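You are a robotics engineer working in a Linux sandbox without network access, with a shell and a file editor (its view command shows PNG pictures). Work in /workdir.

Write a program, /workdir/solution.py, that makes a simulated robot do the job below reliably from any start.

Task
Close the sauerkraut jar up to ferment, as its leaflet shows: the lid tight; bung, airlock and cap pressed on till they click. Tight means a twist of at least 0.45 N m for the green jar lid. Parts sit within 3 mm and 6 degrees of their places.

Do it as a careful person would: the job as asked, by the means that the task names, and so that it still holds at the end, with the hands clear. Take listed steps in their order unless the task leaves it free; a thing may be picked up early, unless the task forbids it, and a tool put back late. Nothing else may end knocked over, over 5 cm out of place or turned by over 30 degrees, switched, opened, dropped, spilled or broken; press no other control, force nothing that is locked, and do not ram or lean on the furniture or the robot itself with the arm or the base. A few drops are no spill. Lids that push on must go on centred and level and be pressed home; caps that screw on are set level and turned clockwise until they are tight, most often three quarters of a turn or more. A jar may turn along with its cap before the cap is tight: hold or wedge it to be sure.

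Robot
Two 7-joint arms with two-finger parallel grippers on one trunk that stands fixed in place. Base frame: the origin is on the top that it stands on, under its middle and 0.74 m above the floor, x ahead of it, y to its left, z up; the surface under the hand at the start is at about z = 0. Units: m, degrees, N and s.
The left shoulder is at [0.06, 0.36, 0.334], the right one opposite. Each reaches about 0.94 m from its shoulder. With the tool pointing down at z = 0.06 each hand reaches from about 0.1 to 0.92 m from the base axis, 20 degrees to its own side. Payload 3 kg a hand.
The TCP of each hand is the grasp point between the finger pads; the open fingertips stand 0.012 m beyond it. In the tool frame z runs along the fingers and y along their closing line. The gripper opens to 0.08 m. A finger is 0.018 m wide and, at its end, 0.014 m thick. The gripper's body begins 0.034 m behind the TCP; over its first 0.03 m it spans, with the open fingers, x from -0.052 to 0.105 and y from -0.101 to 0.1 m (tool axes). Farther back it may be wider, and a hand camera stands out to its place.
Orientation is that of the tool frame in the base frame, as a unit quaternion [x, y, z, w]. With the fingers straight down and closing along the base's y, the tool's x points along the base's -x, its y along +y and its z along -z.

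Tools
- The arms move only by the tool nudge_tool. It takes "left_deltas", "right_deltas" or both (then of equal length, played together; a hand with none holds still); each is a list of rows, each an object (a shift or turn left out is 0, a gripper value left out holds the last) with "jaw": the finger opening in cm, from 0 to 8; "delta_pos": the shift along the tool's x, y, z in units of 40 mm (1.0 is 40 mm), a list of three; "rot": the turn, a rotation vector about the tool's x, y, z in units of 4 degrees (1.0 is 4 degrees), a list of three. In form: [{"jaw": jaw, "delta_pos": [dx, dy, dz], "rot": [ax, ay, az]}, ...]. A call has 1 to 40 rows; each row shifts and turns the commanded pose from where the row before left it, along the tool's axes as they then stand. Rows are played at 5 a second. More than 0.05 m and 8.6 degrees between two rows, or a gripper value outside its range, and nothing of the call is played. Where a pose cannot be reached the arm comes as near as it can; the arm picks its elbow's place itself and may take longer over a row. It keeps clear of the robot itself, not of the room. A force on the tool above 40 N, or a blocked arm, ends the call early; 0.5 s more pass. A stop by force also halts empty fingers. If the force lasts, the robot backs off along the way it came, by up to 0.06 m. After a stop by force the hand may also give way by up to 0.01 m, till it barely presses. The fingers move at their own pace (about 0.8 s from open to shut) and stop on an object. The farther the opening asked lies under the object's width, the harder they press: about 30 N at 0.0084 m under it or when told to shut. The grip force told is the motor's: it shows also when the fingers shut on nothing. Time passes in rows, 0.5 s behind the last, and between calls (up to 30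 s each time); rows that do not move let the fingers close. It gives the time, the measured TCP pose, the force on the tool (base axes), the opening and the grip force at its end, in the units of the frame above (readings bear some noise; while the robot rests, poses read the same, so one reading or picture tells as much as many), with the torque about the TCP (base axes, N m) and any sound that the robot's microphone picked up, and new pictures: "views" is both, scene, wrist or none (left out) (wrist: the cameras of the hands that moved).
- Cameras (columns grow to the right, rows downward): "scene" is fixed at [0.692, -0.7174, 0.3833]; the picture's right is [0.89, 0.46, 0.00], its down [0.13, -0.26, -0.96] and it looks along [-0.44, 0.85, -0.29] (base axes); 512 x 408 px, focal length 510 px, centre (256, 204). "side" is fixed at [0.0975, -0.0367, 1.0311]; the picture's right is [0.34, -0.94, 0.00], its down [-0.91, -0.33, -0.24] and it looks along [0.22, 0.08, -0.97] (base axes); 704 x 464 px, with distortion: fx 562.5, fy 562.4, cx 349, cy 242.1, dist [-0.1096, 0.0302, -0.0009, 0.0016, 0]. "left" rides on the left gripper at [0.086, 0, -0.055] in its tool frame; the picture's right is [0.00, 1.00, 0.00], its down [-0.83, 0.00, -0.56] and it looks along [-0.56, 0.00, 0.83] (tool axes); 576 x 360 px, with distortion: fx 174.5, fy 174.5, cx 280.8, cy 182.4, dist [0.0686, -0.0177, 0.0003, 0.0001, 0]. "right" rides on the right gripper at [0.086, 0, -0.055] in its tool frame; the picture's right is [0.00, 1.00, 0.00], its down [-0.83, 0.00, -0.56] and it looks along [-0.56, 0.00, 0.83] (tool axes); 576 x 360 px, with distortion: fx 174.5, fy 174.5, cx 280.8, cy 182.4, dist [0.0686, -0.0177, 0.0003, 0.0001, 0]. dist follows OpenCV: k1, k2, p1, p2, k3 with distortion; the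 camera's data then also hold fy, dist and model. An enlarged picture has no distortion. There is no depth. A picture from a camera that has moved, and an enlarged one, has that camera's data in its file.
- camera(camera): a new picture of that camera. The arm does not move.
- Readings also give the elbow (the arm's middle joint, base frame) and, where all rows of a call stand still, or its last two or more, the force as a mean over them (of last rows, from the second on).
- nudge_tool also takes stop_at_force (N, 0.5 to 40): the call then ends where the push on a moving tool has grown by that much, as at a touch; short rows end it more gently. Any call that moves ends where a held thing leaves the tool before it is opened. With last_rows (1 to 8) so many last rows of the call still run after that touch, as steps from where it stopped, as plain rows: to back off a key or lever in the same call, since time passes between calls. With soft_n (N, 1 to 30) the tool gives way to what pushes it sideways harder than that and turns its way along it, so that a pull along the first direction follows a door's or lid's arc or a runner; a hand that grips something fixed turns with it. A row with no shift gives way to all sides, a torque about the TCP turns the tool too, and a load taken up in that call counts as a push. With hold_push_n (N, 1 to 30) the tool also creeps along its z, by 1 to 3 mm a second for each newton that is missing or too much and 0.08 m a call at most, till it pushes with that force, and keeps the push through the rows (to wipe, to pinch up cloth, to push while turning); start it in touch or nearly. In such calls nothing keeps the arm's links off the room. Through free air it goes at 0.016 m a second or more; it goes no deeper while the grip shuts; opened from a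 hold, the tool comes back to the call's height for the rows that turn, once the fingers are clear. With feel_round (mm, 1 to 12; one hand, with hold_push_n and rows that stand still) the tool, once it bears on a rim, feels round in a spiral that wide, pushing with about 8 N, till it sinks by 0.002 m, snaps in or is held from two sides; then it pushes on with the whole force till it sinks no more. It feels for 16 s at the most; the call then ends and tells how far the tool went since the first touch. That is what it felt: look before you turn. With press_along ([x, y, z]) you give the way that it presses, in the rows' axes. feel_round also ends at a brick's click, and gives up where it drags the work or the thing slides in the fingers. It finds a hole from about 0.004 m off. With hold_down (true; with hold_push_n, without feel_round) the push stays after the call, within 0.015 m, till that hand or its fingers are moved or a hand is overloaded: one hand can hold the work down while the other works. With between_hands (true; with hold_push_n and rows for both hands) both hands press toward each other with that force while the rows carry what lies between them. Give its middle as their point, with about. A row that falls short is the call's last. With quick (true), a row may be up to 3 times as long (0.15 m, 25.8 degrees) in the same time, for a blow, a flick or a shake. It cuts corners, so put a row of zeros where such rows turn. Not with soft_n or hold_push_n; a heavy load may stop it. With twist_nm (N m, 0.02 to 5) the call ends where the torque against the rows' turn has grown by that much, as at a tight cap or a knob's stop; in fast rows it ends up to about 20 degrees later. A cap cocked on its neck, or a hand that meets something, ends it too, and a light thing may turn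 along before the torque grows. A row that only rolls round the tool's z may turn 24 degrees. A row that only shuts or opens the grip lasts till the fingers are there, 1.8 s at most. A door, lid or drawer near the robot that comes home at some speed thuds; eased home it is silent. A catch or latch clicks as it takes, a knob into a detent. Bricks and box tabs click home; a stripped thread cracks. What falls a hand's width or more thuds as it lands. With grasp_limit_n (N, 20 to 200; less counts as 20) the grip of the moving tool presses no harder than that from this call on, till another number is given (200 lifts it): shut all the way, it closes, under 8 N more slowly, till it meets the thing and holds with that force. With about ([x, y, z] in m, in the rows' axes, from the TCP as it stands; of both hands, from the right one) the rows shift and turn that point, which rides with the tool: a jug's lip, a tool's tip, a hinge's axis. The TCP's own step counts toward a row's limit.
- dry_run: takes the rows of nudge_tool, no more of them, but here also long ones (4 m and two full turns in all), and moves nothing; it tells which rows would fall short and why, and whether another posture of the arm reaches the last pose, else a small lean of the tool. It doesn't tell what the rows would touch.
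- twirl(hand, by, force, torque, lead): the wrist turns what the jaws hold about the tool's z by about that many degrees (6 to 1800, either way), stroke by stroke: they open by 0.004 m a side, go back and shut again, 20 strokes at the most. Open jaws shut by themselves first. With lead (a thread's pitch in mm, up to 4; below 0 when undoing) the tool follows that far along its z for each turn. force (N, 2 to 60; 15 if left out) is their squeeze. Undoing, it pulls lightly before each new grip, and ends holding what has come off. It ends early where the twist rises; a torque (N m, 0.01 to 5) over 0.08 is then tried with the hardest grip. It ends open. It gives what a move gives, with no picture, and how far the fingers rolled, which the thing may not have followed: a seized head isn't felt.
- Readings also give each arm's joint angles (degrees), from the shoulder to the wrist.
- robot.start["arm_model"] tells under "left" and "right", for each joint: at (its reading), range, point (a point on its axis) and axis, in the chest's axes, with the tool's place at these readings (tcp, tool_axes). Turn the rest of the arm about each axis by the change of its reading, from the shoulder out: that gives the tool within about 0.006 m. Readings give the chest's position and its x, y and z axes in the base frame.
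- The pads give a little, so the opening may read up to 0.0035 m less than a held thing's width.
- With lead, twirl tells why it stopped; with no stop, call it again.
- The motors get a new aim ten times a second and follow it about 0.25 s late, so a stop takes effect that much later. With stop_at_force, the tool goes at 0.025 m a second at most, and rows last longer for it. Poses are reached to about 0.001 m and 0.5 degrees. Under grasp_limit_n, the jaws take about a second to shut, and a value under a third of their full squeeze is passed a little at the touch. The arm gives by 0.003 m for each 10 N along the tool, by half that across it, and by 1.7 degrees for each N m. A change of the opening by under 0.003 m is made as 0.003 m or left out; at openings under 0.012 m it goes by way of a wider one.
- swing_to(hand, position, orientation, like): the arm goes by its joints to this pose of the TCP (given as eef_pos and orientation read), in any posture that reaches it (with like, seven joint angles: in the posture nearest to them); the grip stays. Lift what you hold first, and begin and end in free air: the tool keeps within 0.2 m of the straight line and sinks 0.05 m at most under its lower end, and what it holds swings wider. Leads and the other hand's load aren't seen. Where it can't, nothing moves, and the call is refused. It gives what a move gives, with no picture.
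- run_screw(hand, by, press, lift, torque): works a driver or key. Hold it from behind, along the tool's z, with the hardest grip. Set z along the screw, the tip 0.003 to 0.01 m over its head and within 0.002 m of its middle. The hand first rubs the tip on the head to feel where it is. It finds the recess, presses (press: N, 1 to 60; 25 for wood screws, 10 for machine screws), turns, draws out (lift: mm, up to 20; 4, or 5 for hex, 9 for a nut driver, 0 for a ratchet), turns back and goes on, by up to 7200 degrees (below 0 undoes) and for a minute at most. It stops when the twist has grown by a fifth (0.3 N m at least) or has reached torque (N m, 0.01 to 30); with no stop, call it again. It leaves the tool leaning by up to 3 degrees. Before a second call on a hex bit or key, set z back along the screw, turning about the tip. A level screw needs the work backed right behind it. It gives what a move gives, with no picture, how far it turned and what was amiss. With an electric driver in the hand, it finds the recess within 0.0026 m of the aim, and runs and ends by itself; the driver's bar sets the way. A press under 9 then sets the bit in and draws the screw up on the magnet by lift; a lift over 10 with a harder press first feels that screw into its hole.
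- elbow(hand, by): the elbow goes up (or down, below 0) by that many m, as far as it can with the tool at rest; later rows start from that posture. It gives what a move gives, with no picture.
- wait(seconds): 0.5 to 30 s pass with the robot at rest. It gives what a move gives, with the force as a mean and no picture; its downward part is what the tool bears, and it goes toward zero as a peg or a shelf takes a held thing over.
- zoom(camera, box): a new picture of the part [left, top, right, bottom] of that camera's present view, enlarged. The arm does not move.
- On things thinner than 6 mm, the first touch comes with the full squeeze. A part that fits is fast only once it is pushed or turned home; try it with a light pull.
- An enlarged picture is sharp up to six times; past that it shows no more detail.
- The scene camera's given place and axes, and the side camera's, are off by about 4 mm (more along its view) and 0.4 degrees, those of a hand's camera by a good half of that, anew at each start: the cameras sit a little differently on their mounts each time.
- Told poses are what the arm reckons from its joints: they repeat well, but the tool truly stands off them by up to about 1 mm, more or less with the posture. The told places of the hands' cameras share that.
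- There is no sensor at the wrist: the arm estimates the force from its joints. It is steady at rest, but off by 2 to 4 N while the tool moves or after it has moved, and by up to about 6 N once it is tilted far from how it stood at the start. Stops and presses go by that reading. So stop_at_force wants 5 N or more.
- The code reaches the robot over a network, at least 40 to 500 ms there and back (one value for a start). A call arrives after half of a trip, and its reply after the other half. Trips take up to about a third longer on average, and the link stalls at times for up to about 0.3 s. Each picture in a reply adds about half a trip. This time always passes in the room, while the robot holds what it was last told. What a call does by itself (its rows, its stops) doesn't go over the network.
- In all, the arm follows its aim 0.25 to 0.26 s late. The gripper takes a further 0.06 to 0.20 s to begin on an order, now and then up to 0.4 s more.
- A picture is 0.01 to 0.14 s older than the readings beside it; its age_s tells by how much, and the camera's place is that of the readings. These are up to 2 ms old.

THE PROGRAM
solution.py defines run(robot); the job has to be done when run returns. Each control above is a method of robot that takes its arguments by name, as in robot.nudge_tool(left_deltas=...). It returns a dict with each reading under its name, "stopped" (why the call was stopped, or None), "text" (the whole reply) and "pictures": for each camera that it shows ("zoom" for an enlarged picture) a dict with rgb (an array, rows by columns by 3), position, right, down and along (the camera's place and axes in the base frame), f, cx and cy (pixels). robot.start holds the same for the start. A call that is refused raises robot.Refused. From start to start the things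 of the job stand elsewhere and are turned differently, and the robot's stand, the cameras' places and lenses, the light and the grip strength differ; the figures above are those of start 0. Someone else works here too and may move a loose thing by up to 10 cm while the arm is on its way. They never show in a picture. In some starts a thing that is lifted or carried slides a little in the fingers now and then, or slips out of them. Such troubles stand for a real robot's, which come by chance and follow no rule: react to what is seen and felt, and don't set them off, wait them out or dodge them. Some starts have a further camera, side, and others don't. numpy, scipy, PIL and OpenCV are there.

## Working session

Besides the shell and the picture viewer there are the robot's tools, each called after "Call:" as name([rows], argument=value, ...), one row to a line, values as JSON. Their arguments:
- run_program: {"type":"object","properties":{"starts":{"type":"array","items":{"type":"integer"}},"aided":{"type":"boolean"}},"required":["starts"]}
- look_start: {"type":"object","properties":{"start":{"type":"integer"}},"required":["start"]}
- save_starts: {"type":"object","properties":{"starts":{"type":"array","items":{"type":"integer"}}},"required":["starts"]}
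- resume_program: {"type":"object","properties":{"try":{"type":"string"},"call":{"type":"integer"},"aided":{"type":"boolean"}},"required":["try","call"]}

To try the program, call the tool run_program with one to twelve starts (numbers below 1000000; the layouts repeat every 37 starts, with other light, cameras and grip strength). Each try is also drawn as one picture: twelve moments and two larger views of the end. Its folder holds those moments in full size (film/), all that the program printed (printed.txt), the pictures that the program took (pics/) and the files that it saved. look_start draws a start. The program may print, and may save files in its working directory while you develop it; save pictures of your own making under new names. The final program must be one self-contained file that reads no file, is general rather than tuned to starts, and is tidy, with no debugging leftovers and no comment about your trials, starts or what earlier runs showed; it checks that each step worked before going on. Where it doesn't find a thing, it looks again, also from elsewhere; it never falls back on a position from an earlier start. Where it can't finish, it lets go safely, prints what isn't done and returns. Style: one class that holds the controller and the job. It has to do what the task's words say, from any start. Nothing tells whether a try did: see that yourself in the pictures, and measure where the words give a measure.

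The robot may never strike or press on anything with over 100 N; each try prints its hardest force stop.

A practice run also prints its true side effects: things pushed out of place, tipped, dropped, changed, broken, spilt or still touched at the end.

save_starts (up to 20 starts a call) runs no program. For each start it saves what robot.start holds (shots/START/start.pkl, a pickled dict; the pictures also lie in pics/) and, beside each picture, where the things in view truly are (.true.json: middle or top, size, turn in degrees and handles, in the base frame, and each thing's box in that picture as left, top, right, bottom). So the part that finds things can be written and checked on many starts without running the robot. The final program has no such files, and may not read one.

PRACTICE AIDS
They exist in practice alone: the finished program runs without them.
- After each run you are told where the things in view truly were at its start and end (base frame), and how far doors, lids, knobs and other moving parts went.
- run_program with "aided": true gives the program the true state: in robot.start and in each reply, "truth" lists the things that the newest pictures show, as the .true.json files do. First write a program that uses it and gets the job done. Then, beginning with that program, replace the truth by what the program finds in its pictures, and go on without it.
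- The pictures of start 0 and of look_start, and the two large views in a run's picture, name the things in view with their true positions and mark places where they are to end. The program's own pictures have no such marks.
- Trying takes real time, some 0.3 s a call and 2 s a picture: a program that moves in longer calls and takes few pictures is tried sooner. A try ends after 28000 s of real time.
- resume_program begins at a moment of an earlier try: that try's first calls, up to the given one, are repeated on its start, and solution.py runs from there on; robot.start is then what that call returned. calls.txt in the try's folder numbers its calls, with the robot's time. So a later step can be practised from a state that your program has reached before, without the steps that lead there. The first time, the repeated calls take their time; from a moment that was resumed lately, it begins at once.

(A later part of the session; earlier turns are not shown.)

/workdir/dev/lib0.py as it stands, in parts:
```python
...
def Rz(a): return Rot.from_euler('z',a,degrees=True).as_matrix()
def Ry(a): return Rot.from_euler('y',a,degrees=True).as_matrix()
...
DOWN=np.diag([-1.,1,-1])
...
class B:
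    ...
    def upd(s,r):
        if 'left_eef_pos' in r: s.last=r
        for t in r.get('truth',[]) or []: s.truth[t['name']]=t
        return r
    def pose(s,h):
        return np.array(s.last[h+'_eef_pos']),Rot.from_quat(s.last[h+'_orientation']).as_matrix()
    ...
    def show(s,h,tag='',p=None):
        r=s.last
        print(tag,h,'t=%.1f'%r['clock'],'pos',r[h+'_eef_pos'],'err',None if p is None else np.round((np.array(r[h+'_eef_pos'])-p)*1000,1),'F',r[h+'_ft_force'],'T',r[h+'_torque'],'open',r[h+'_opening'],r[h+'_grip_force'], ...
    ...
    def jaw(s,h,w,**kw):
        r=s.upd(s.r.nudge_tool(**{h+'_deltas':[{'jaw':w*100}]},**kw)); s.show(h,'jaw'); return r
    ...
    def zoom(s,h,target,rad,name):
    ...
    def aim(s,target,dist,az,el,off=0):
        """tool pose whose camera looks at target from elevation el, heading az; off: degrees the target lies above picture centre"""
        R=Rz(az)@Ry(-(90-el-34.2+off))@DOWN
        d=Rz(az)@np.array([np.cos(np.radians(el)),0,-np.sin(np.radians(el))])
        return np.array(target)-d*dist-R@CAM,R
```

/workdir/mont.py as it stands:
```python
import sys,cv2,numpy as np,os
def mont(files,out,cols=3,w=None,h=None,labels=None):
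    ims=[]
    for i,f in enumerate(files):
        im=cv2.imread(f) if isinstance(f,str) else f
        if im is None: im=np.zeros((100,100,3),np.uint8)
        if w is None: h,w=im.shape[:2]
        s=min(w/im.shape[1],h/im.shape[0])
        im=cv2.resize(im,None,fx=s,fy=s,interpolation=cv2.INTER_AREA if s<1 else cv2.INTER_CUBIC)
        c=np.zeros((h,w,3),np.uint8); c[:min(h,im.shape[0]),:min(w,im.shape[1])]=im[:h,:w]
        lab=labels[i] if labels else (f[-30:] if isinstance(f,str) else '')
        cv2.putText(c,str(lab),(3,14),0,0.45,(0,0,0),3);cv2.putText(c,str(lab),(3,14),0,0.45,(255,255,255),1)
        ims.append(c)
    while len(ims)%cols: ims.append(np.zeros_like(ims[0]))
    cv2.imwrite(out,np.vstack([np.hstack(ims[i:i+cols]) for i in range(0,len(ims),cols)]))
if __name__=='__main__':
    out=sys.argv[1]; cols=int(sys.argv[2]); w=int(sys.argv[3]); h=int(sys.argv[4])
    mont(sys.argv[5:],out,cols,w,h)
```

```bash
cd /workdir; head -30 runs/004_start0/printed.txt | cut -c1-260; cd runs/004_start0; python3 ../../mont.py ../../m.png 3 576 360 v_guard_?.png v_weight_?.png v_seal_?.png v_lid_?.png v_jar_?.png v_bung_?.png v_body_?.png v_bell_?.png
```

```text
{'name': 'sauerkraut jar', 'centre': [0.292, 0.011, 0.059], 'size': [0.108, 0.108, 0.118], 'yaw': -55.0, 'tilt': 0, 'foot_top_z': [0.0, 0.118]}
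go left t=2.4 pos [0.4496, 0.3507, 0.3694] err [-0.4  0.7 -0.6] F [-0.1, 0.3, 0.4] T [-0.03, -0.26, -0.24] open 0.08 0.0 q [4.6, -29.6, -2.9, 142.5, -1.5, 67.1, 2.7] stop None []
go right t=3.6 pos [0.4002, -0.3006, 0.3492] err [ 0.2 -0.6 -0.8] F [-1.1, -0.1, -0.7] T [0.01, -0.07, 0.0] open 0.08 0.1 q [4.3, -37.9, 4.9, 151.3, 3.5, 66.4, 6.9] stop None []
go left t=5.5 pos [0.3403, 0.3633, 0.2871] err [ 89.3 -12.3  67.1] F [-0.7, 0.2, 0.1] T [0.06, -0.26, -0.11] open 0.08 0.0 q [53.0, -92.0, -49.6, 174.1, -67.5, 86.9, 58.8] stop None ['left hand out of reach, approached as far as the arm can: row 4 (row 4: join
go left t=6.4 pos [0.341, 0.3639, 0.287] err [ 90.  -11.7 147. ] F [-0.6, 0.3, 0.0] T [-0.13, -0.12, -0.07] open 0.08 0.1 q [56.1, -95.0, -50.9, 173.5, -69.5, 90.9, 60.2] stop None ['left hand out of reach, approached as far as the arm can: row 1 (row 1: joint
go left t=7.5 pos [0.3408, 0.364, 0.2871] err [ 89.8 -11.6  67.1] F [-0.3, -0.1, -0.1] T [0.0, -0.24, -0.07] open 0.08 0.0 q [56.1, -94.9, -50.8, 173.5, -69.4, 90.9, 60.2] stop None ['left hand out of reach, approached as far as the arm can: row 1 (row 1: join
go left t=9.1 pos [0.3621, 0.4158, 0.2194] err [-0.1 -0.3 -0.6] F [-0.3, -0.8, 1.2] T [-0.02, -0.17, -0.14] open 0.08 0.1 q [55.8, -76.5, -69.0, 160.9, -62.6, 85.9, 57.6] stop None []
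go left t=10.7 pos [0.3618, 0.4168, 0.1592] err [-0.4  0.7  0.4] F [1.8, -0.5, 2.1] T [-0.13, -0.01, 0.01] open 0.08 0.1 q [57.1, -74.8, -81.0, 162.7, -72.9, 80.3, 58.4] stop None []
go left t=12.0 pos [0.3619, 0.4154, 0.2199] err [-0.3 -0.7 -0.1] F [-1.0, 0.1, -0.2] T [-0.02, -0.18, -0.38] open 0.08 0.0 q [56.2, -76.8, -69.1, 160.6, -62.4, 86.4, 57.8] stop None []
go left t=13.0 pos [0.3322, 0.3901, 0.2193] err [122.7 101.2  -0.7] F [-0.1, -0.3, -0.8] T [-0.01, 0.01, -0.04] open 0.08 0.1 q [48.7, -84.5, -66.0, 170.6, -66.3, 84.9, 50.5] stop None ["left hand out of reach, approached as far as the arm can: row 2 (row 2: t
go left t=13.8 pos [0.3324, 0.3903, 0.2194] err [122.9 101.4  79.4] F [-0.2, -0.1, -0.8] T [-0.01, 0.02, -0.02] open 0.08 0.0 q [48.8, -84.4, -66.1, 170.5, -66.1, 84.9, 50.6] stop None ["left hand out of reach, approached as far as the arm can: row 1 (row 1: t
go left t=14.9 pos [0.3324, 0.3903, 0.2194] err [122.9 101.4  -0.6] F [-0.2, -0.2, -0.8] T [-0.04, 0.01, -0.02] open 0.08 0.0 q [48.8, -84.4, -66.1, 170.5, -66.1, 84.9, 50.6] stop None ["left hand out of reach, approached as far as the arm can: row 1 (row 1: t
go left t=16.4 pos [0.3105, 0.2579, 0.2208] err [ 0.5 -0.1  0.8] F [-0.5, 0.4, 0.2] T [-0.31, 0.14, -0.14] open 0.08 0.0 q [76.9, -72.9, -62.6, 167.7, -55.9, 80.4, 65.3] stop None []
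go left t=18.4 pos [0.3099, 0.2587, 0.16] err [-0.1  0.7  0.2] F [-0.6, 0.1, 0.1] T [-0.04, -0.14, -0.12] open 0.08 0.0 q [73.0, -54.8, -68.8, 171.5, -59.3, 60.2, 61.2] stop None []
go left t=19.7 pos [0.3092, 0.2574, 0.2195] err [-0.8 -0.6 -0.5] F [0.0, -1.1, -0.2] T [0.11, -0.18, -0.38] open 0.08 0.0 q [70.5, -63.4, -56.9, 169.0, -49.2, 71.7, 59.2] stop None []
go left t=22.1 pos [0.4142, 0.3369, 0.2201] err [0.3 1.  0.1] F [-0.1, 0.0, -0.1] T [-0.03, -0.04, -0.13] open 0.08 0.1 q [33.2, -35.6, -37.9, 171.2, -80.2, 29.2, 85.7] stop None []
go left t=24.2 pos [0.4143, 0.3354, 0.1416] err [ 0.4 -0.5  1.6] F [-0.5, 1.2, -0.4] T [-0.08, -0.04, -0.11] open 0.08 0.1 q [52.7, -16.9, -58.7, 165.3, -110.6, 21.8, 117.8] stop None []
go left t=25.2 pos [0.4143, 0.3355, 0.1416] err [  0.4  -0.4 -78.4] F [-0.5, 1.2, -0.4] T [-0.08, -0.03, -0.11] open 0.08 0.1 q [52.7, -16.9, -58.6, 165.3, -110.6, 21.8, 117.8] stop None ["left hand out of reach, approached as far as the arm can: row 1 (row 1:
go left t=27.1 pos [0.5183, 0.3563, 0.2193] err [-0.7 -0.7 -0.7] F [0.1, 0.0, 0.5] T [-0.16, -0.21, -0.28] open 0.08 0.2 q [83.4, -26.1, -82.2, 138.7, -31.9, 54.3, 23.8] stop None []
go left t=28.8 pos [0.5189, 0.358, 0.1482] err [-0.1  1.   0.4] F [-0.6, 0.1, 1.7] T [-0.29, -0.05, -0.05] open 0.08 0.2 q [101.5, -24.8, -103.9, 140.6, -36.4, 43.6, 26.1] stop None []
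go left t=30.0 pos [0.5193, 0.3569, 0.2205] err [ 0.3 -0.1  0.5] F [-0.3, 0.2, -0.5] T [-0.05, -0.1, -0.36] open 0.08 0.1 q [82.5, -23.4, -81.4, 138.7, -29.3, 53.4, 22.5] stop None []
go left t=32.1 pos [0.3896, 0.2701, 0.2201] err [28.3 18.8  0.1] F [0.4, 0.2, -0.2] T [-0.13, 0.06, -0.12] open 0.08 0.0 q [54.2, -50.8, -64.1, 172.8, -59.7, 29.7, 6.1] stop None ["left hand out of reach, approached as far as the arm can: row 7 (row 7: the arm
go left t=32.9 pos [0.3899, 0.2701, 0.2201] err [28.6 18.8 80.1] F [0.4, 0.2, -0.1] T [-0.11, 0.08, -0.1] open 0.08 0.1 q [54.3, -50.8, -64.2, 172.7, -59.6, 29.8, 6.1] stop None ["left hand out of reach, approached as far as the arm can: row 1 (row 1: the arm 
go left t=34.0 pos [0.3899, 0.2701, 0.2201] err [28.6 18.8  0.1] F [0.3, 0.1, -0.1] T [-0.09, 0.05, -0.13] open 0.08 0.0 q [54.3, -50.8, -64.2, 172.7, -59.6, 29.8, 6.1] stop None ["left hand out of reach, approached as far as the arm can: row 1 (row 1: the arm
go left t=35.4 pos [0.4309, 0.1674, 0.2202] err [-0.3 -0.6  0.2] F [-0.3, 0.4, 1.6] T [-0.16, 0.08, -0.17] open 0.08 0.2 q [95.6, -26.5, -68.1, 146.1, -33.0, 53.7, 2.4] stop None []
go left t=37.0 pos [0.4316, 0.1682, 0.1638] err [ 0.4  0.2 -0. ] F [0.1, -0.8, -0.2] T [-0.08, -0.08, -0.06] open 0.08 0.0 q [107.5, -18.0, -82.9, 148.8, -30.3, 41.3, 0.0] stop None []
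go left t=38.3 pos [0.4311, 0.168, 0.2206] err [-0.1  0.   0.6] F [-0.5, -0.1, 0.6] T [-0.01, -0.11, -0.19] open 0.08 0.1 q [94.5, -25.8, -67.2, 146.4, -32.2, 53.1, 1.7] stop None []
go left t=43.0 pos [0.3277, 0.1696, 0.2207] err [63.9 -1.2  0.7] F [-0.8, -0.9, 0.8] T [-0.01, -0.27, -0.12] open 0.08 0.1 q [-15.0, -53.5, 50.4, 173.8, 86.0, 60.3, -97.5] stop None ['left hand out of reach, approached as far as the arm can: row 6 (row 6: join
go left t=43.9 pos [0.3272, 0.1698, 0.2189] err [63.4 -1.  74.5] F [-0.7, -0.6, 0.4] T [-0.15, -0.2, 0.02] open 0.08 0.0 q [-21.0, -60.1, 56.2, 174.0, 90.2, 68.3, -98.4] stop None ['left hand out of reach, approached as far as the arm can: row 1 (row 1: joint 
go left t=44.9 pos [0.3277, 0.1687, 0.2188] err [63.9 -2.1 -1.2] F [-0.6, -0.1, 0.1] T [-0.22, -0.23, -0.16] open 0.08 0.1 q [-21.3, -59.7, 56.2, 173.7, 90.0, 68.5, -99.0] stop None ['left hand out of reach, approached as far as the arm can: row 1 (row 1: join
```

View /workdir/m.png

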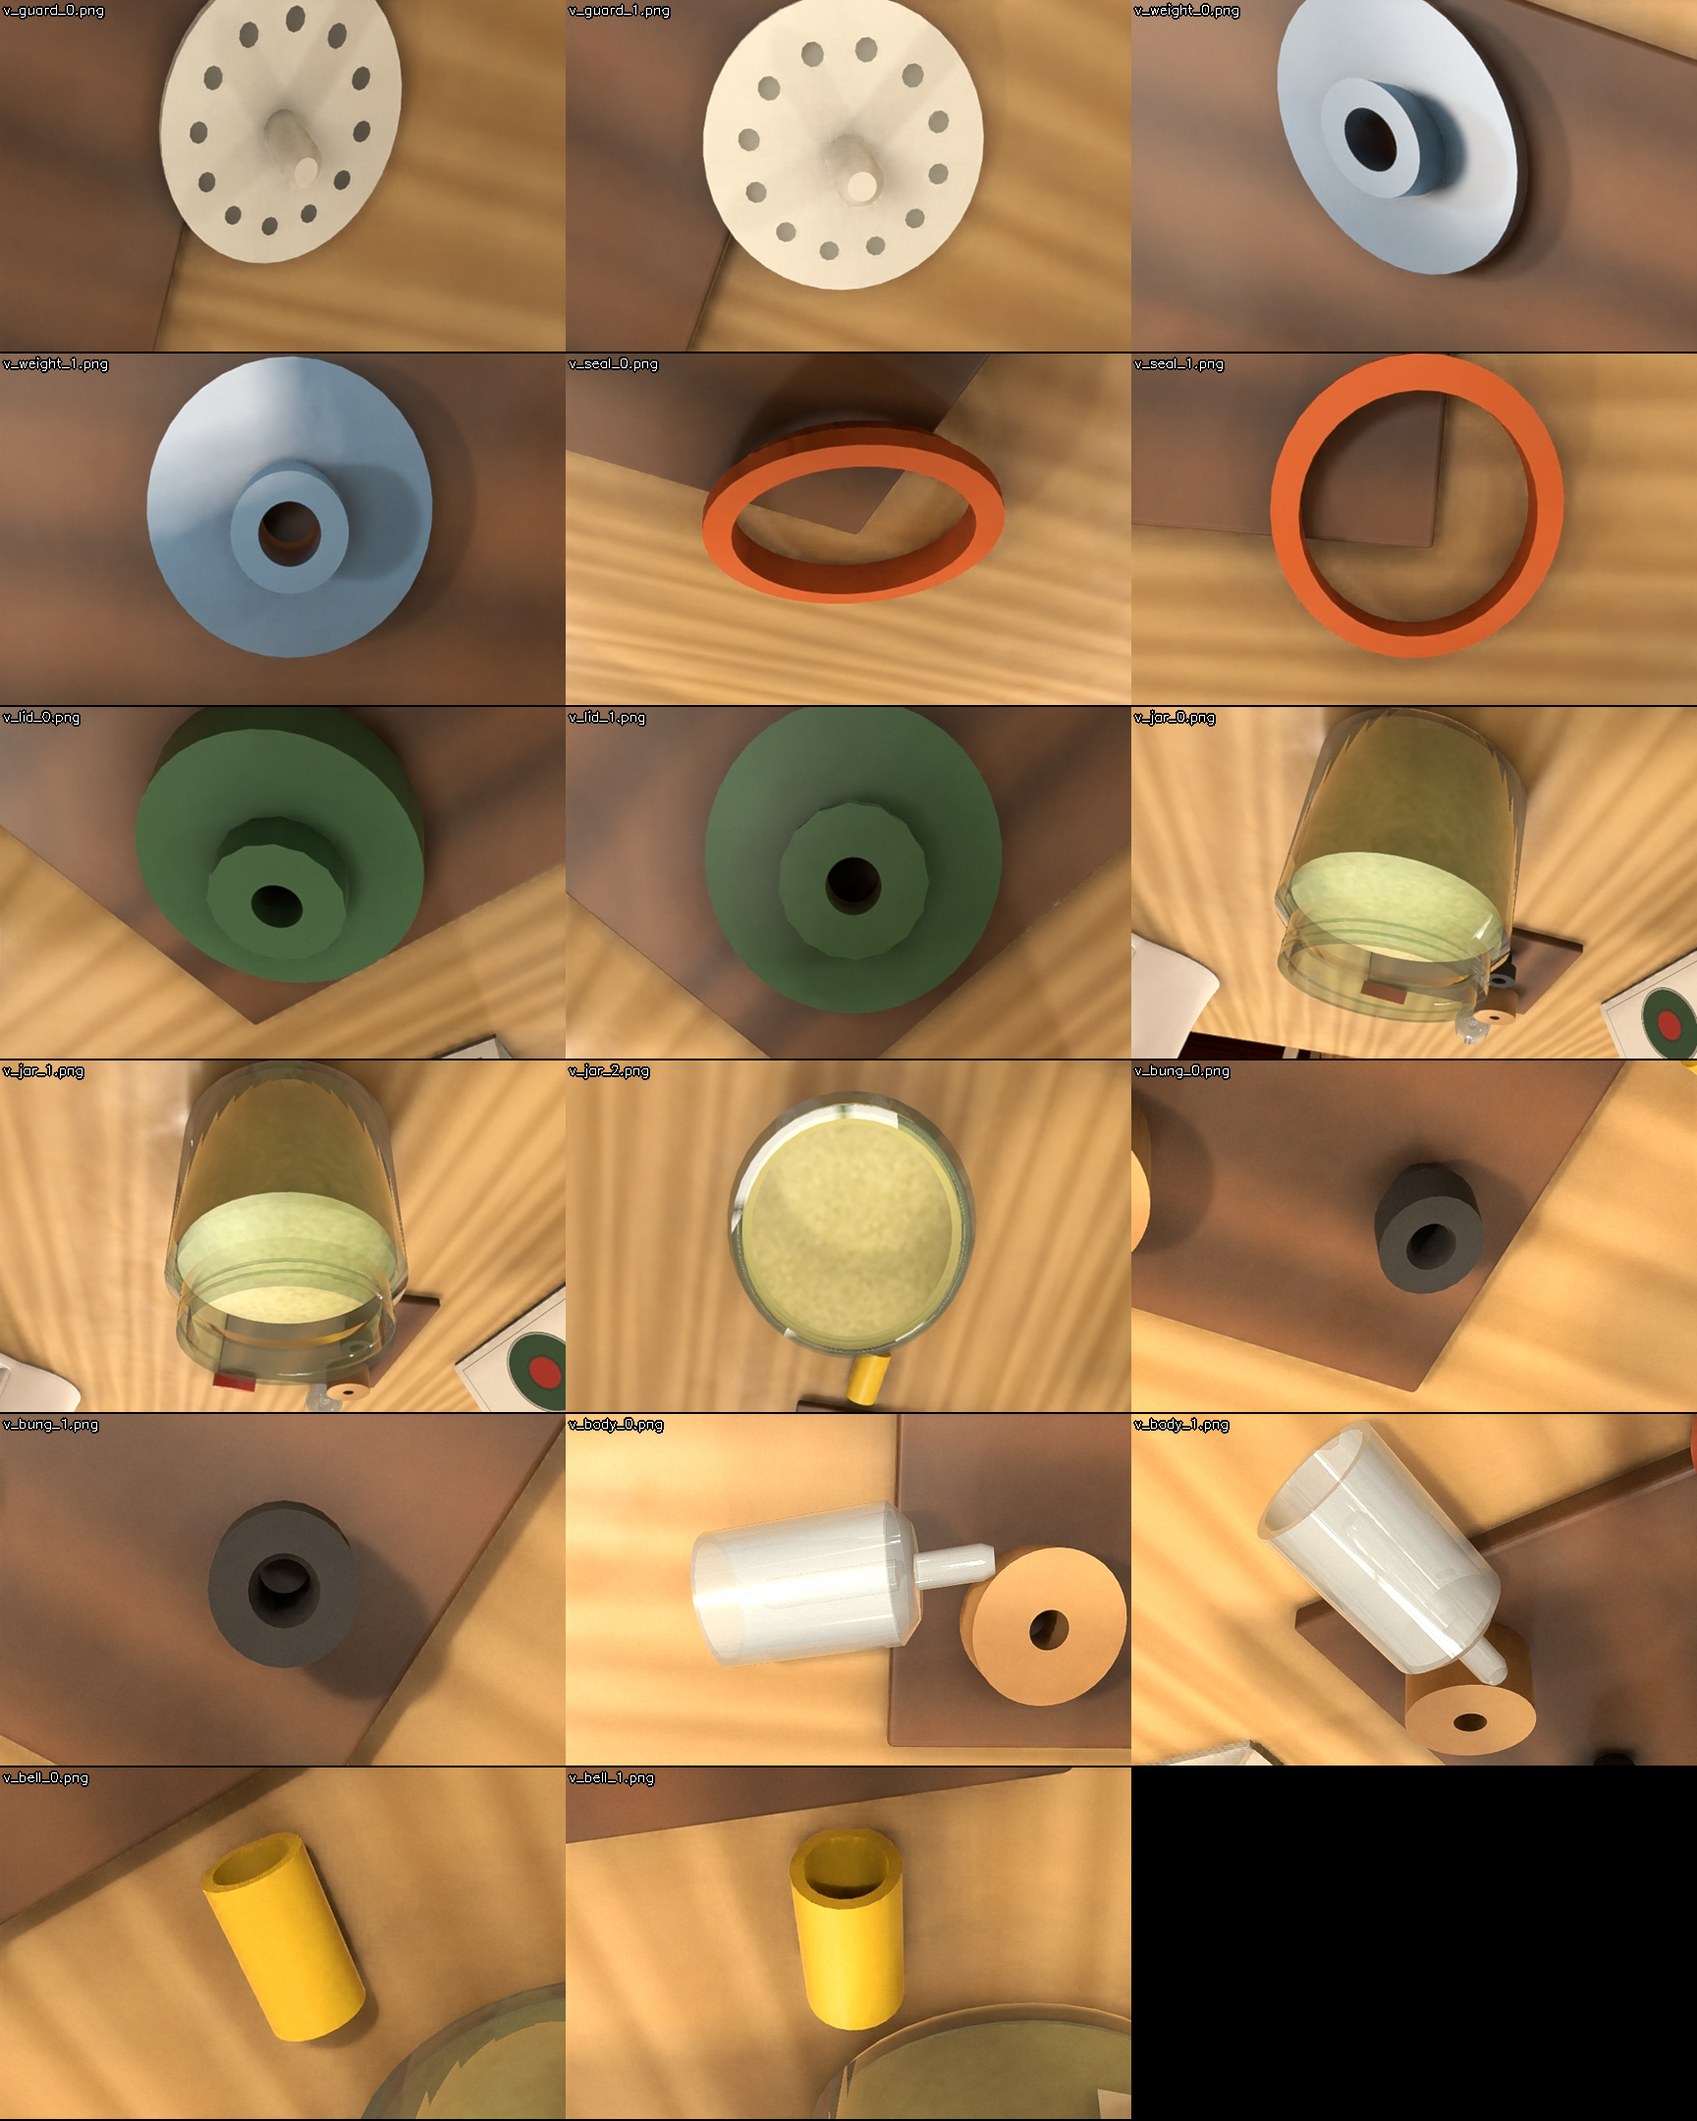

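View /workdir/m.png

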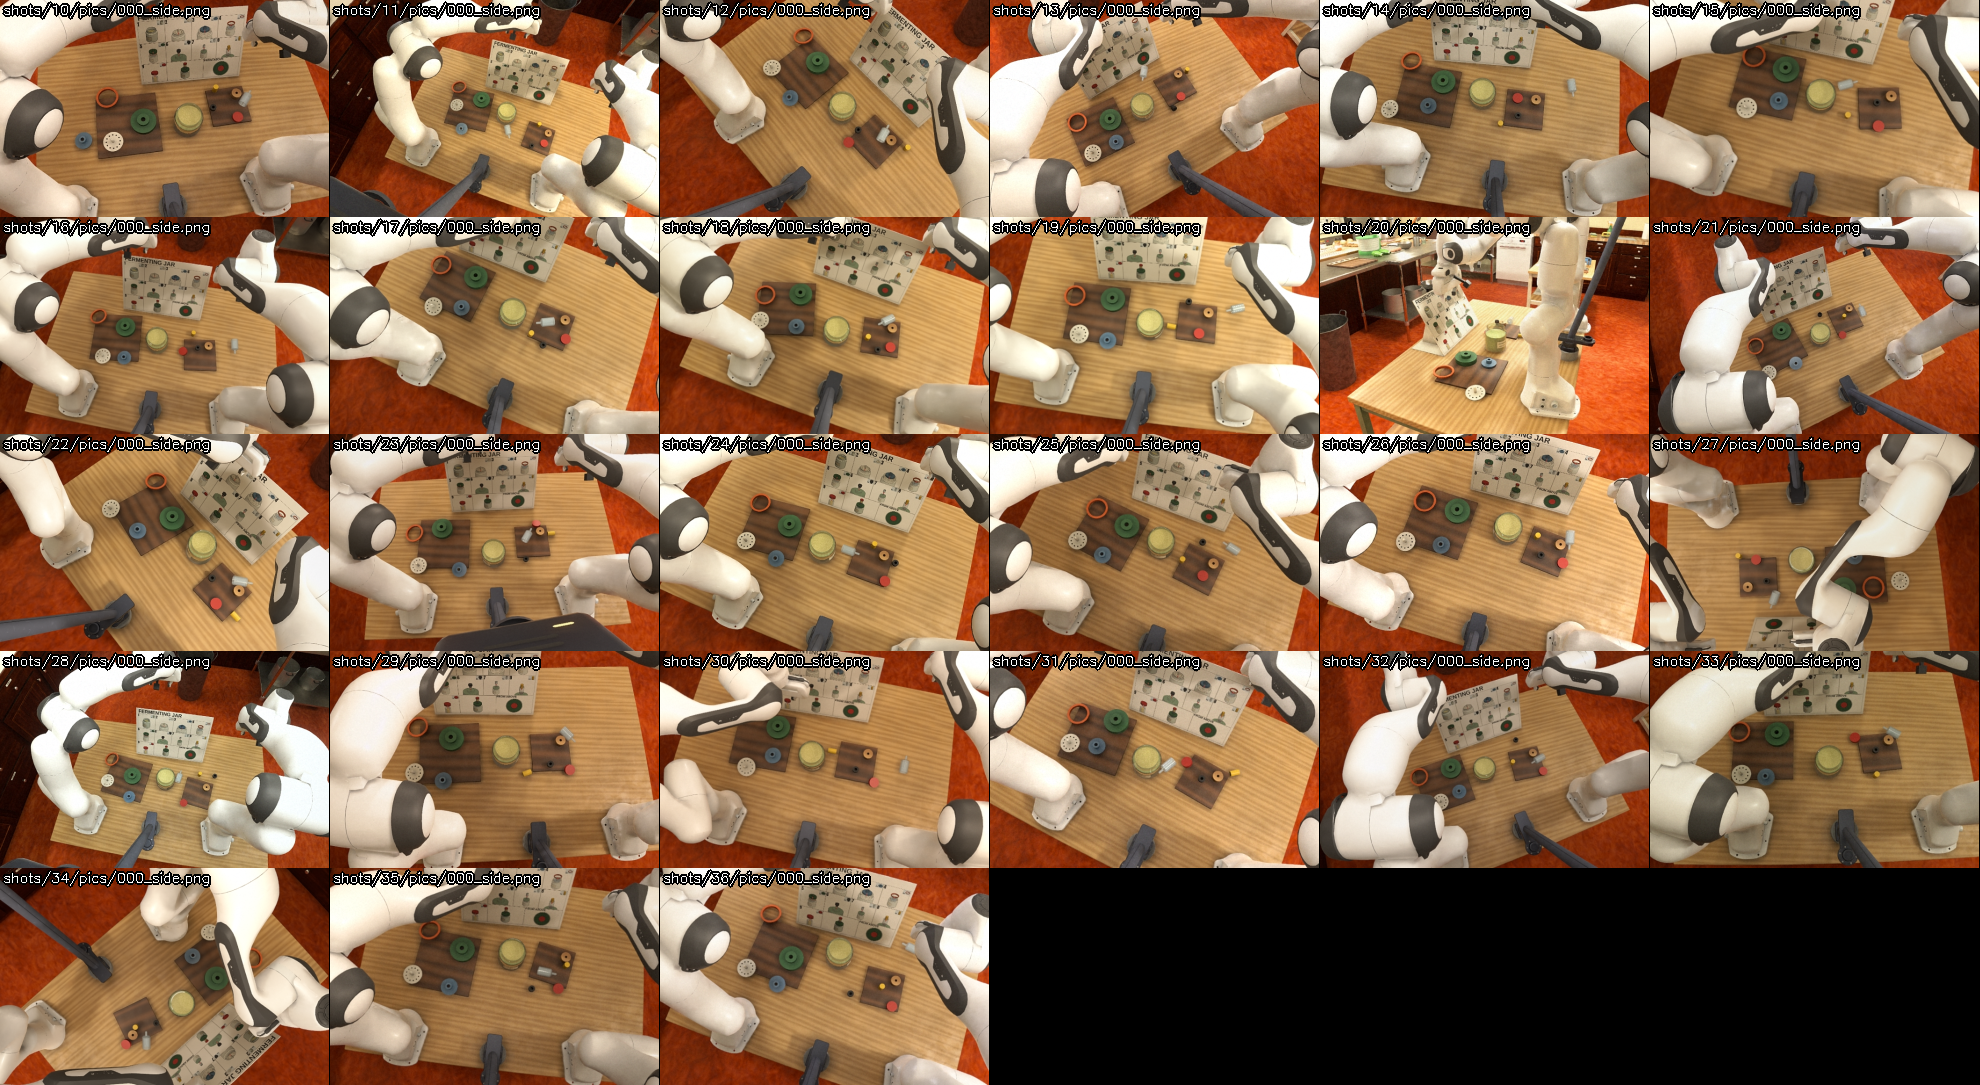

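```bash
cd /workdir; cat > dev/kin0.py <<'E'
SIGN={'left':np.array([-1,1,-1,-1,-1,-1,-1.]),'right':np.array([1,1,1,-1,1,-1,1.])}
ZERO=np.array([0,0,0,0,0,180,0.])
SH={'left':np.array([0.06,0.36,0.334]),'right':np.array([0.06,-0.36,0.334])}
RANGE=np.array([[-164.0, 164.0], [-99.0, 99.0], [-164.0, 164.0], [6.0, 174.0], [-164.0, 164.0], [-33.0, 179.0], [-209.0, 119.0]])
DH=[(0,0,0),(0,0,-1),(0,0.316,1),(0.0825,0,1),(-0.0825,0.384,-1),(0,0,1),(0.088,0,1)]
def fk(h,j):
    q=np.radians(np.atleast_2d(j)*SIGN[h]+ZERO); n=len(q)
    x,y,z=[np.tile(e,(n,1)) for e in np.eye(3)]; p=np.tile(SH[h],(n,1)); P=[];Rs=[]
    for i,(a,d,al) in enumerate(DH):
        p=p+a*x
        if al: y,z=al*z,-al*y
        p=p+d*z
        c,s=np.cos(q[:,i:i+1]),np.sin(q[:,i:i+1])
        x,y=c*x+s*y,c*y-s*x
        P.append(p);Rs.append(np.stack([x,y,z],-1))
    P.append(p+0.207*z);Rs.append(np.stack([-x,-y,z],-1))
    return np.stack(P,1),np.stack(Rs,1)
def ik(h,p,R,j7):
    """p (n,3), R (n,3,3), j7 (n,) -> (n,4,7), nan when none"""
    q7=np.radians(j7*SIGN[h][6])[:,None]
    x7,y7,z7=-R[...,0],-R[...,1],R[...,2]
    x6=np.cos(q7)*x7-np.sin(q7)*y7; z6=np.sin(q7)*x7+np.cos(q7)*y7; y6=-z7
    v=SH[h]-(p-0.207*z7-0.088*x6)
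    L1,L2=np.hypot(0.316,0.0825),np.hypot(0.384,0.0825)
    with np.errstate(invalid='ignore'):
        q4=np.arccos((L1**2+L2**2-(v*v).sum(1))/(2*L1*L2))-np.pi-np.arctan2(0.0825,0.316)-np.arctan2(0.0825,0.384)
        c4,s4=np.cos(q4),np.sin(q4)
        vx=0.0825-0.0825*c4-0.316*s4; vz=-0.384+0.0825*s4-0.316*c4
        a,b=(v*x6).sum(1),(v*y6).sum(1)
        out=[]
        for sg in(1,-1):
            q6=(np.arctan2(a,b)+sg*np.arccos(vz/np.hypot(a,b))+0.5)%(2*np.pi)-0.5
            c6,s6=np.cos(q6)[:,None],np.sin(q6)[:,None]
            z5=s6*x6+c6*y6; x5=c6*x6-s6*y6
            x4=(v-vz[:,None]*z5)/vx[:,None]; y4=z5; z4=np.cross(x4,y4)
            q5=np.arctan2(-(x5*z4).sum(1),(x5*x4).sum(1))
            x3=c4[:,None]*x4-s4[:,None]*y4; z3=s4[:,None]*x4+c4[:,None]*y4; y3=-z4
            for s2 in(1,-1):
                q2=s2*np.arccos(np.clip(z3[:,2],-1,1)); q1=np.arctan2(s2*z3[:,1],s2*z3[:,0]); q3=np.arctan2(s2*y3[:,2],-s2*x3[:,2])
                out.append(np.stack([q1,q2,q3,q4,q5,q6,q7[:,0]],1))
    return (np.degrees(np.stack(out,1))-ZERO)*SIGN[h]
def best(h,p,R,near=None):
    j7=np.arange(-205,118,2.); n=len(j7)
    J=ik(h,np.tile(p,(n,1)),np.tile(R,(n,1,1)),j7).reshape(-1,7)
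    m=np.minimum(J-RANGE[:,0],RANGE[:,1]-J)
    ok=(m>2).all(1)
    if not ok.any(): return None
    J=J[ok];m=m[ok]
    ref=np.array([0,-10,0,130,0,60,0.]) if near is None else near
    c=(20/m).sum(1)+(((J-ref)/60)[:,:6]**2).sum(1)
    return J[np.argmin(c)]
def swing(s,h,p,R,like=None):
    like=best(h,np.array(p),R) if like is None else like
    if like is None: print('no ik',h,p); return
    j0=np.array(s.last[h+'_joint angles']); t0=s.last['clock']
    try: s.upd(s.r.swing_to(hand=h,position=[float(x) for x in p],orientation=[float(x) for x in Rot.from_matrix(R).as_quat()],like=[float(x) for x in like]))
    except s.r.Refused as e: print('REFUSED',e,np.round(like)); return
    s.show(h,'swing dt=%.1f dq=%.0f like %s'%(s.last['clock']-t0,abs(like-j0).max(),np.round(like)),np.array(p)); return True
B.swing=swing
E
cat > t3.py <<'E'
exec(open('dev/lib0.py').read());exec(open('dev/kin0.py').read())
np.set_printoptions(suppress=True,precision=4,linewidth=200)
for s in (0,3,9):
    st=pickle.load(open(f'shots/{s}/start.pkl','rb'))
    for h in SH:
        j=np.array(st['arm_model'][h]['at']); P,R=fk(h,j)
        print(P[0,-1]-st[h+'_eef_pos'],np.degrees(Rot.from_matrix(R[0,-1].T@Rot.from_quat(st[h+'_orientation']).as_matrix()).as_rotvec()),P[0,3],st[h+'_elbow'])
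        print(j,ik(h,P[:,-1],R[:,-1],j[6:])[0].round(1).tolist())
for p in [(0.192,0.386,0.035),(0.196,0.396,0.1),(0.2,0.288,0.035),(0.148,0.152,0.035),(0.232,0.513,0.035)]:
    for t in (0,10,20):
        az=np.degrees(np.arctan2(p[1]-0.36,p[0]-0.06))
        print(p,t,[None if (j:=best('left',np.array(p),Rz(az+y)@Ry(t*np.cos(np.radians(y)))@DOWN)) is None else j.round().tolist() for y in (0,180)])
E
python3 t3.py
```

```text
[ 0.     -0.0002 -0.    ] [ 0.0025 -0.0123  0.0072] [0.2213 0.3169 0.6147] [0.221, 0.317, 0.615]
[12.41 16.15  5.15 91.57 -1.5  72.36 17.82] [[16.1, 116.9, 179.3, 91.6, -178.5, 154.7, 17.8], [-163.9, -116.9, -0.7, 91.6, -178.5, 154.7, 17.8], [12.4, 16.2, 5.1, 91.6, -1.5, 72.4, 17.8], [-167.6, -16.2, -174.9, 91.6, -1.5, 72.4, 17.8]]
[ 0.     -0.0002  0.0001] [0.0459 0.0518 0.0039] [ 0.0255 -0.3493  0.6586] [0.0249, -0.349, 0.6589]
[  5.39 -20.3    9.73 135.9    3.8   64.23  12.98] [[16.6, 133.2, 179.8, 135.9, 176.2, 182.8, 13.0], [-163.4, -133.2, -0.2, 135.9, 176.2, 182.8, 13.0], [-174.6, 20.3, -170.3, 135.9, 3.8, 64.2, 13.0], [5.4, -20.3, 9.7, 135.9, 3.8, 64.2, 13.0]]
[-0.      0.0001  0.    ] [ 0.0264 -0.0431 -0.0037] [0.1612 0.314  0.6411] [0.161, 0.3141, 0.6409]
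[ 21.92   5.27   3.41 112.57  -0.36  62.22  25.48] [[25.0, 130.1, 179.9, 112.6, -179.6, 162.5, 25.5], [-155.0, -130.1, -0.1, 112.6, -179.6, 162.5, 25.5], [21.9, 5.3, 3.4, 112.6, -0.4, 62.2, 25.5], [-158.1, -5.3, -176.6, 112.6, -0.4, 62.2, 25.5]]
[-0.0001  0.0002 -0.0001] [-0.0229 -0.0019 -0.0192] [ 0.0376 -0.3578  0.6598] [0.0379, -0.3579, 0.6601]
[ -4.52 -18.59   0.3  133.41   0.08  65.18  -4.25] [[-4.2, 131.4, 180.0, 133.4, 179.9, 182.0, -4.2], [175.8, -131.4, -0.0, 133.4, 179.9, 182.0, -4.2], [175.5, 18.6, -179.7, 133.4, 0.1, 65.2, -4.2], [-4.5, -18.6, 0.3, 133.4, 0.1, 65.2, -4.2]]
[ 0.     -0.0001  0.0001] [-0.      0.0167  0.0277] [0.0096 0.3435 0.6563] [0.0101, 0.343, 0.656]
[-16.01 -23.97   1.36 152.31   0.71  51.64 -15.18] [[-14.5, 151.1, 180.0, 152.3, 179.3, 181.2, -15.2], [165.5, -151.1, -0.0, 152.3, 179.3, 181.2, -15.2], [164.0, 24.0, -178.6, 152.3, 0.7, 51.6, -15.2], [-16.0, -24.0, 1.4, 152.3, 0.7, 51.6, -15.2]]
[-0.      0.      0.0002] [ 0.0154 -0.038   0.0384] [ 0.1376 -0.2963  0.6448] [0.1381, -0.2959, 0.645]
[ 35.58   3.28   4.61 119.44  -0.27  57.31  40.29] [[40.0, 136.2, 179.9, 119.4, -179.7, 163.2, 40.3], [-140.0, -136.2, -0.1, 119.4, -179.7, 163.2, 40.3], [35.6, 3.3, 4.6, 119.4, -0.3, 57.3, 40.3], [-144.4, -3.3, -175.4, 119.4, -0.3, 57.3, 40.3]]
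(0.192, 0.386, 0.035) 0 [[9.0, 11.0, -4.0, 171.0, 157.0, 2.0, -141.0], [9.0, 11.0, -4.0, 171.0, 157.0, 2.0, 39.0]]
(0.192, 0.386, 0.035) 10 [[-26.0, 18.0, 31.0, 167.0, 139.0, -10.0, -123.0], [4.0, 18.0, -31.0, 167.0, -139.0, -10.0, -57.0]]
(0.192, 0.386, 0.035) 20 [[-40.0, 29.0, 38.0, 159.0, 140.0, -23.0, -131.0], [19.0, 29.0, -40.0, 160.0, -139.0, -23.0, -51.0]]
(0.196, 0.396, 0.1) 0 [None, None]
(0.196, 0.396, 0.1) 10 [[88.0, -16.0, -91.0, 168.0, 147.0, -26.0, -135.0], [61.0, 14.0, -86.0, 167.0, -151.0, -25.0, -39.0]]
(0.196, 0.396, 0.1) 20 [None, None]
(0.2, 0.288, 0.035) 0 [[46.0, 12.0, -1.0, 169.0, 148.0, 0.0, -131.0], [8.0, 12.0, 2.0, 169.0, -147.0, 1.0, -51.0]]
(0.2, 0.288, 0.035) 10 [[3.0, 21.0, 40.0, 165.0, 130.0, -14.0, -115.0], [3.0, 20.0, 39.0, 165.0, 131.0, -14.0, 63.0]]
(0.2, 0.288, 0.035) 20 [[-2.0, 30.0, 37.0, 155.0, 142.0, -26.0, -135.0], [-2.0, 30.0, 37.0, 155.0, 142.0, -26.0, 45.0]]
(0.148, 0.152, 0.035) 0 [[38.0, 12.0, 6.0, 168.0, -102.0, 1.0, 79.0], [38.0, 12.0, 6.0, 168.0, -102.0, 1.0, -101.0]]
(0.148, 0.152, 0.035) 10 [[-28.0, 30.0, 68.0, 170.0, -78.0, 33.0, 51.0], [-28.0, 30.0, 68.0, 170.0, -78.0, 33.0, -129.0]]
(0.148, 0.152, 0.035) 20 [[-18.0, 25.0, 66.0, 167.0, -55.0, 36.0, 37.0], [-20.0, 28.0, 67.0, 167.0, -58.0, 38.0, -141.0]]
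(0.232, 0.513, 0.035) 0 [[-24.0, 12.0, 4.0, 168.0, 101.0, -1.0, -79.0], [-39.0, 14.0, -22.0, 165.0, -110.0, -6.0, -89.0]]
(0.232, 0.513, 0.035) 10 [[53.0, 31.0, -68.0, 169.0, 78.0, 34.0, -51.0], [38.0, -41.0, -109.0, 169.0, -84.0, 44.0, -127.0]]
(0.232, 0.513, 0.035) 20 [[38.0, 21.0, -63.0, 168.0, 49.0, 33.0, -33.0], [-7.0, 8.0, -30.0, 171.0, 13.0, 23.0, -189.0]]
```

```bash
cd /workdir; cat > dev/e2.py <<'E'
def run(robot):
    b=B(robot)
    def dry(h,p,R):
        p0,R0=b.pose(h)
        r=robot.dry_run(**{h+'_deltas':[{'delta_pos':list(R0.T@(np.array(p)-p0)/0.04),'rot':list(Rot.from_matrix(R0.T@R).as_rotvec(degrees=True)/4)}]})
        print('DRY',p,{k:v for k,v in r.items() if k!='truth'})
    dry('left',[0.4,0.3,0.2],DOWN); dry('left',[0.19,0.39,0.04],DOWN); dry('right',[0.19,0.39,0.04],Rz(80)@DOWN); dry('right',[0.1,0.0,0.1],DOWN);dry('right',[0.4,0.0,0.3],Rz(179)@DOWN)
    b.swing('left',[0.5,0.15,0.42],DOWN)
    p,R=b.aim([0.5,0.15,0.47],0.3,90,0,off=0)
    b.swing('right',p,R)
    for i,(yaw,w) in enumerate([(0,0.08),(90,0.08),(90,0.0),(-90,0.04),(45,0.04)]):
        b.swing('left',[0.5,0.15,0.42],Rz(yaw)@DOWN)
        b.jaw('left',w)
        z=b.zoom('right',[0.5,0.15,0.53],0.2,'h%d_a'%i); z['other']=b.pose('left'); pickle.dump(z,open('h%d_a.pkl'%i,'wb'))
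        z=b.zoom('right',[0.5,0.15,0.45],0.06,'h%d_b'%i); z['other']=b.pose('left'); pickle.dump(z,open('h%d_b.pkl'%i,'wb'))
    print('small steps')
    p,R=b.pose('left'); 
    for d in ([0.001,0,0],[0.001,0,0],[0.001,0,0],[0,0.0005,0],[0,0.0005,0],[0,0.0005,0],[0,0,0],[0,0,0],[0,0,-0.001],[-0.003,0,0],[0.02,0,0],[0,0,0],[0,0,0]):
        p=p+d
        b.upd(robot.nudge_tool(left_deltas=[{'delta_pos':list(R.T@np.array(d)/0.04)}])); b.show('left',str(d),p)
    for w in (0.08,0.04,0.0):
        b.jaw('left',w); pp,RR=b.pose('left'); b.zoom('left',pp,0.035,'f%d'%(w*100))
E
cat dev/lib0.py dev/kin0.py dev/e2.py > solution.py
```

```text
(no output)
```

Call:
run_program(starts=[0], aided=true)

```text
start 0: the program ran to its end; ended at 42 s after 46 calls; force stops 0; side effects: none; picture: runs/005_start0/film.png
truly, at the start (base frame, m): sauerkraut jar middle [0.292, 0.011, 0.059], turned -55.0 degrees; cabbage guard middle [0.318, 0.4, 0.023], turned 99.0 degrees; stoneware weight middle [0.263, 0.258, 0.024], turned 61.0 degrees; jar seal middle [0.472, 0.357, 0.012], turned -106.0 degrees; airlock bell middle [0.319, -0.08, 0.01], turned 173.0 degrees; green jar lid middle [0.401, 0.204, 0.028], turned -136.0 degrees; rubber bung middle [0.376, -0.142, 0.022], turned 60.0 degrees; airlock body middle [0.384, -0.282, 0.024], turned -30.0 degrees; airlock cap middle [0.292, -0.272, 0.014], turned -176.0 degrees; fermenting jar leaflet middle [0.617, -0.019, 0.133], turned -97.0 degrees; airlock board middle [0.355, -0.19, 0.017], turned -90.0 degrees
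truly, at the end (base frame, m): sauerkraut jar middle [0.292, 0.011, 0.059], turned -55.0 degrees; cabbage guard middle [0.318, 0.4, 0.023], turned 99.0 degrees; stoneware weight middle [0.263, 0.258, 0.024], turned 61.0 degrees; jar seal middle [0.472, 0.357, 0.012], turned -106.0 degrees; airlock bell middle [0.319, -0.08, 0.01], turned 173.0 degrees; green jar lid middle [0.401, 0.204, 0.028], turned -136.0 degrees; rubber bung middle [0.376, -0.142, 0.022], turned 60.0 degrees; airlock body middle [0.384, -0.282, 0.024], turned -30.0 degrees; airlock cap middle [0.292, -0.272, 0.014], turned -176.0 degrees; fermenting jar leaflet middle [0.617, -0.019, 0.133], turned -97.0 degrees
2, -0.17, -0.24] open 0.04 0.0 q [5.1, -13.3, 18.5, 119.6, 4.2, 73.3, 66.7] stop None []
[0, 0.0005, 0] left t=30.1 pos [0.5028, 0.1502, 0.4199] err [-0.3 -0.2 -0.2] F [-1.2, -0.4, 0.4] T [-0.16, -0.18, -0.23] open 0.04 0.0 q [5.1, -13.4, 18.5, 119.6, 4.2, 73.4, 66.8] stop None []
[0, 0.0005, 0] left t=30.9 pos [0.5032, 0.1517, 0.4198] err [ 0.1  0.8 -0.3] F [-1.2, -0.4, 0.4] T [-0.22, -0.15, -0.2] open 0.04 0.0 q [5.0, -13.4, 18.4, 119.6, 4.2, 73.4, 66.6] stop None []
[0, 0.0005, 0] left t=31.8 pos [0.5032, 0.1516, 0.4199] err [ 0.1  0.2 -0.2] F [-1.2, -0.3, 0.4] T [-0.22, -0.13, -0.22] open 0.04 0.0 q [5.0, -13.4, 18.4, 119.6, 4.2, 73.4, 66.6] stop None []
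[0, 0, 0] left t=32.6 pos [0.5032, 0.1516, 0.4199] err [ 0.1  0.2 -0.2] F [-1.2, -0.3, 0.4] T [-0.23, -0.14, -0.19] open 0.04 0.0 q [5.0, -13.4, 18.4, 119.6, 4.2, 73.4, 66.6] stop None []
[0, 0, 0] left t=33.5 pos [0.5032, 0.1516, 0.4199] err [ 0.1  0.2 -0.2] F [-1.2, -0.3, 0.4] T [-0.24, -0.14, -0.19] open 0.04 0.1 q [5.0, -13.4, 18.4, 119.6, 4.2, 73.4, 66.6] stop None []
[0, 0, -0.001] left t=34.3 pos [0.5032, 0.1514, 0.4186] err [ 0.1  0.  -0.5] F [-1.2, -0.3, 0.7] T [-0.22, -0.27, -0.08] open 0.04 0.0 q [5.0, -13.4, 18.4, 119.8, 4.2, 73.2, 66.6] stop None []
[-0.003, 0, 0] left t=35.3 pos [0.5004, 0.1518, 0.4192] err [0.3 0.4 0.1] F [-0.6, -0.3, 0.5] T [0.06, -0.09, -0.24] open 0.04 0.1 q [5.1, -13.9, 18.4, 120.2, 4.4, 73.2, 66.6] stop None []
[0.02, 0, 0] left t=36.1 pos [0.5205, 0.1517, 0.4187] err [ 0.4  0.3 -0.4] F [-0.1, -0.3, 0.2] T [-0.09, -0.18, -0.19] open 0.04 0.0 q [4.6, -10.4, 18.4, 116.8, 3.3, 73.4, 66.6] stop None []
[0, 0, 0] left t=37.0 pos [0.5203, 0.1518, 0.4188] err [ 0.2  0.4 -0.3] F [-0.2, -0.3, 0.3] T [-0.06, -0.16, -0.2] open 0.04 0.1 q [4.6, -10.5, 18.4, 116.9, 3.3, 73.3, 66.6] stop None []
[0, 0, 0] left t=37.8 pos [0.5203, 0.1518, 0.4188] err [ 0.2  0.4 -0.3] F [-0.1, -0.3, 0.3] T [-0.1, -0.17, -0.18] open 0.04 0.0 q [4.6, -10.5, 18.4, 116.9, 3.3, 73.3, 66.6] stop None []
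jaw left t=39.1 pos [0.5203, 0.1518, 0.4187] err None F [-0.1, -0.3, 0.4] T [-0.09, -0.15, -0.21] open 0.08 0.0 q [4.6, -10.5, 18.4, 116.9, 3.3, 73.3, 66.6] stop None []
jaw left t=40.5 pos [0.5203, 0.1518, 0.4187] err None F [-0.1, -0.3, 0.4] T [-0.08, -0.18, -0.18] open 0.04 0.1 q [4.6, -10.5, 18.4, 116.9, 3.3, 73.3, 66.6] stop None []
jaw left t=42.2 pos [0.5203, 0.1518, 0.4186] err None F [-0.1, -0.3, 0.4] T [-0.09, -0.16, -0.22] open 0.0 23.1 q [4.6, -10.5, 18.4, 117.0, 3.3, 73.3, 66.6] stop None []
```

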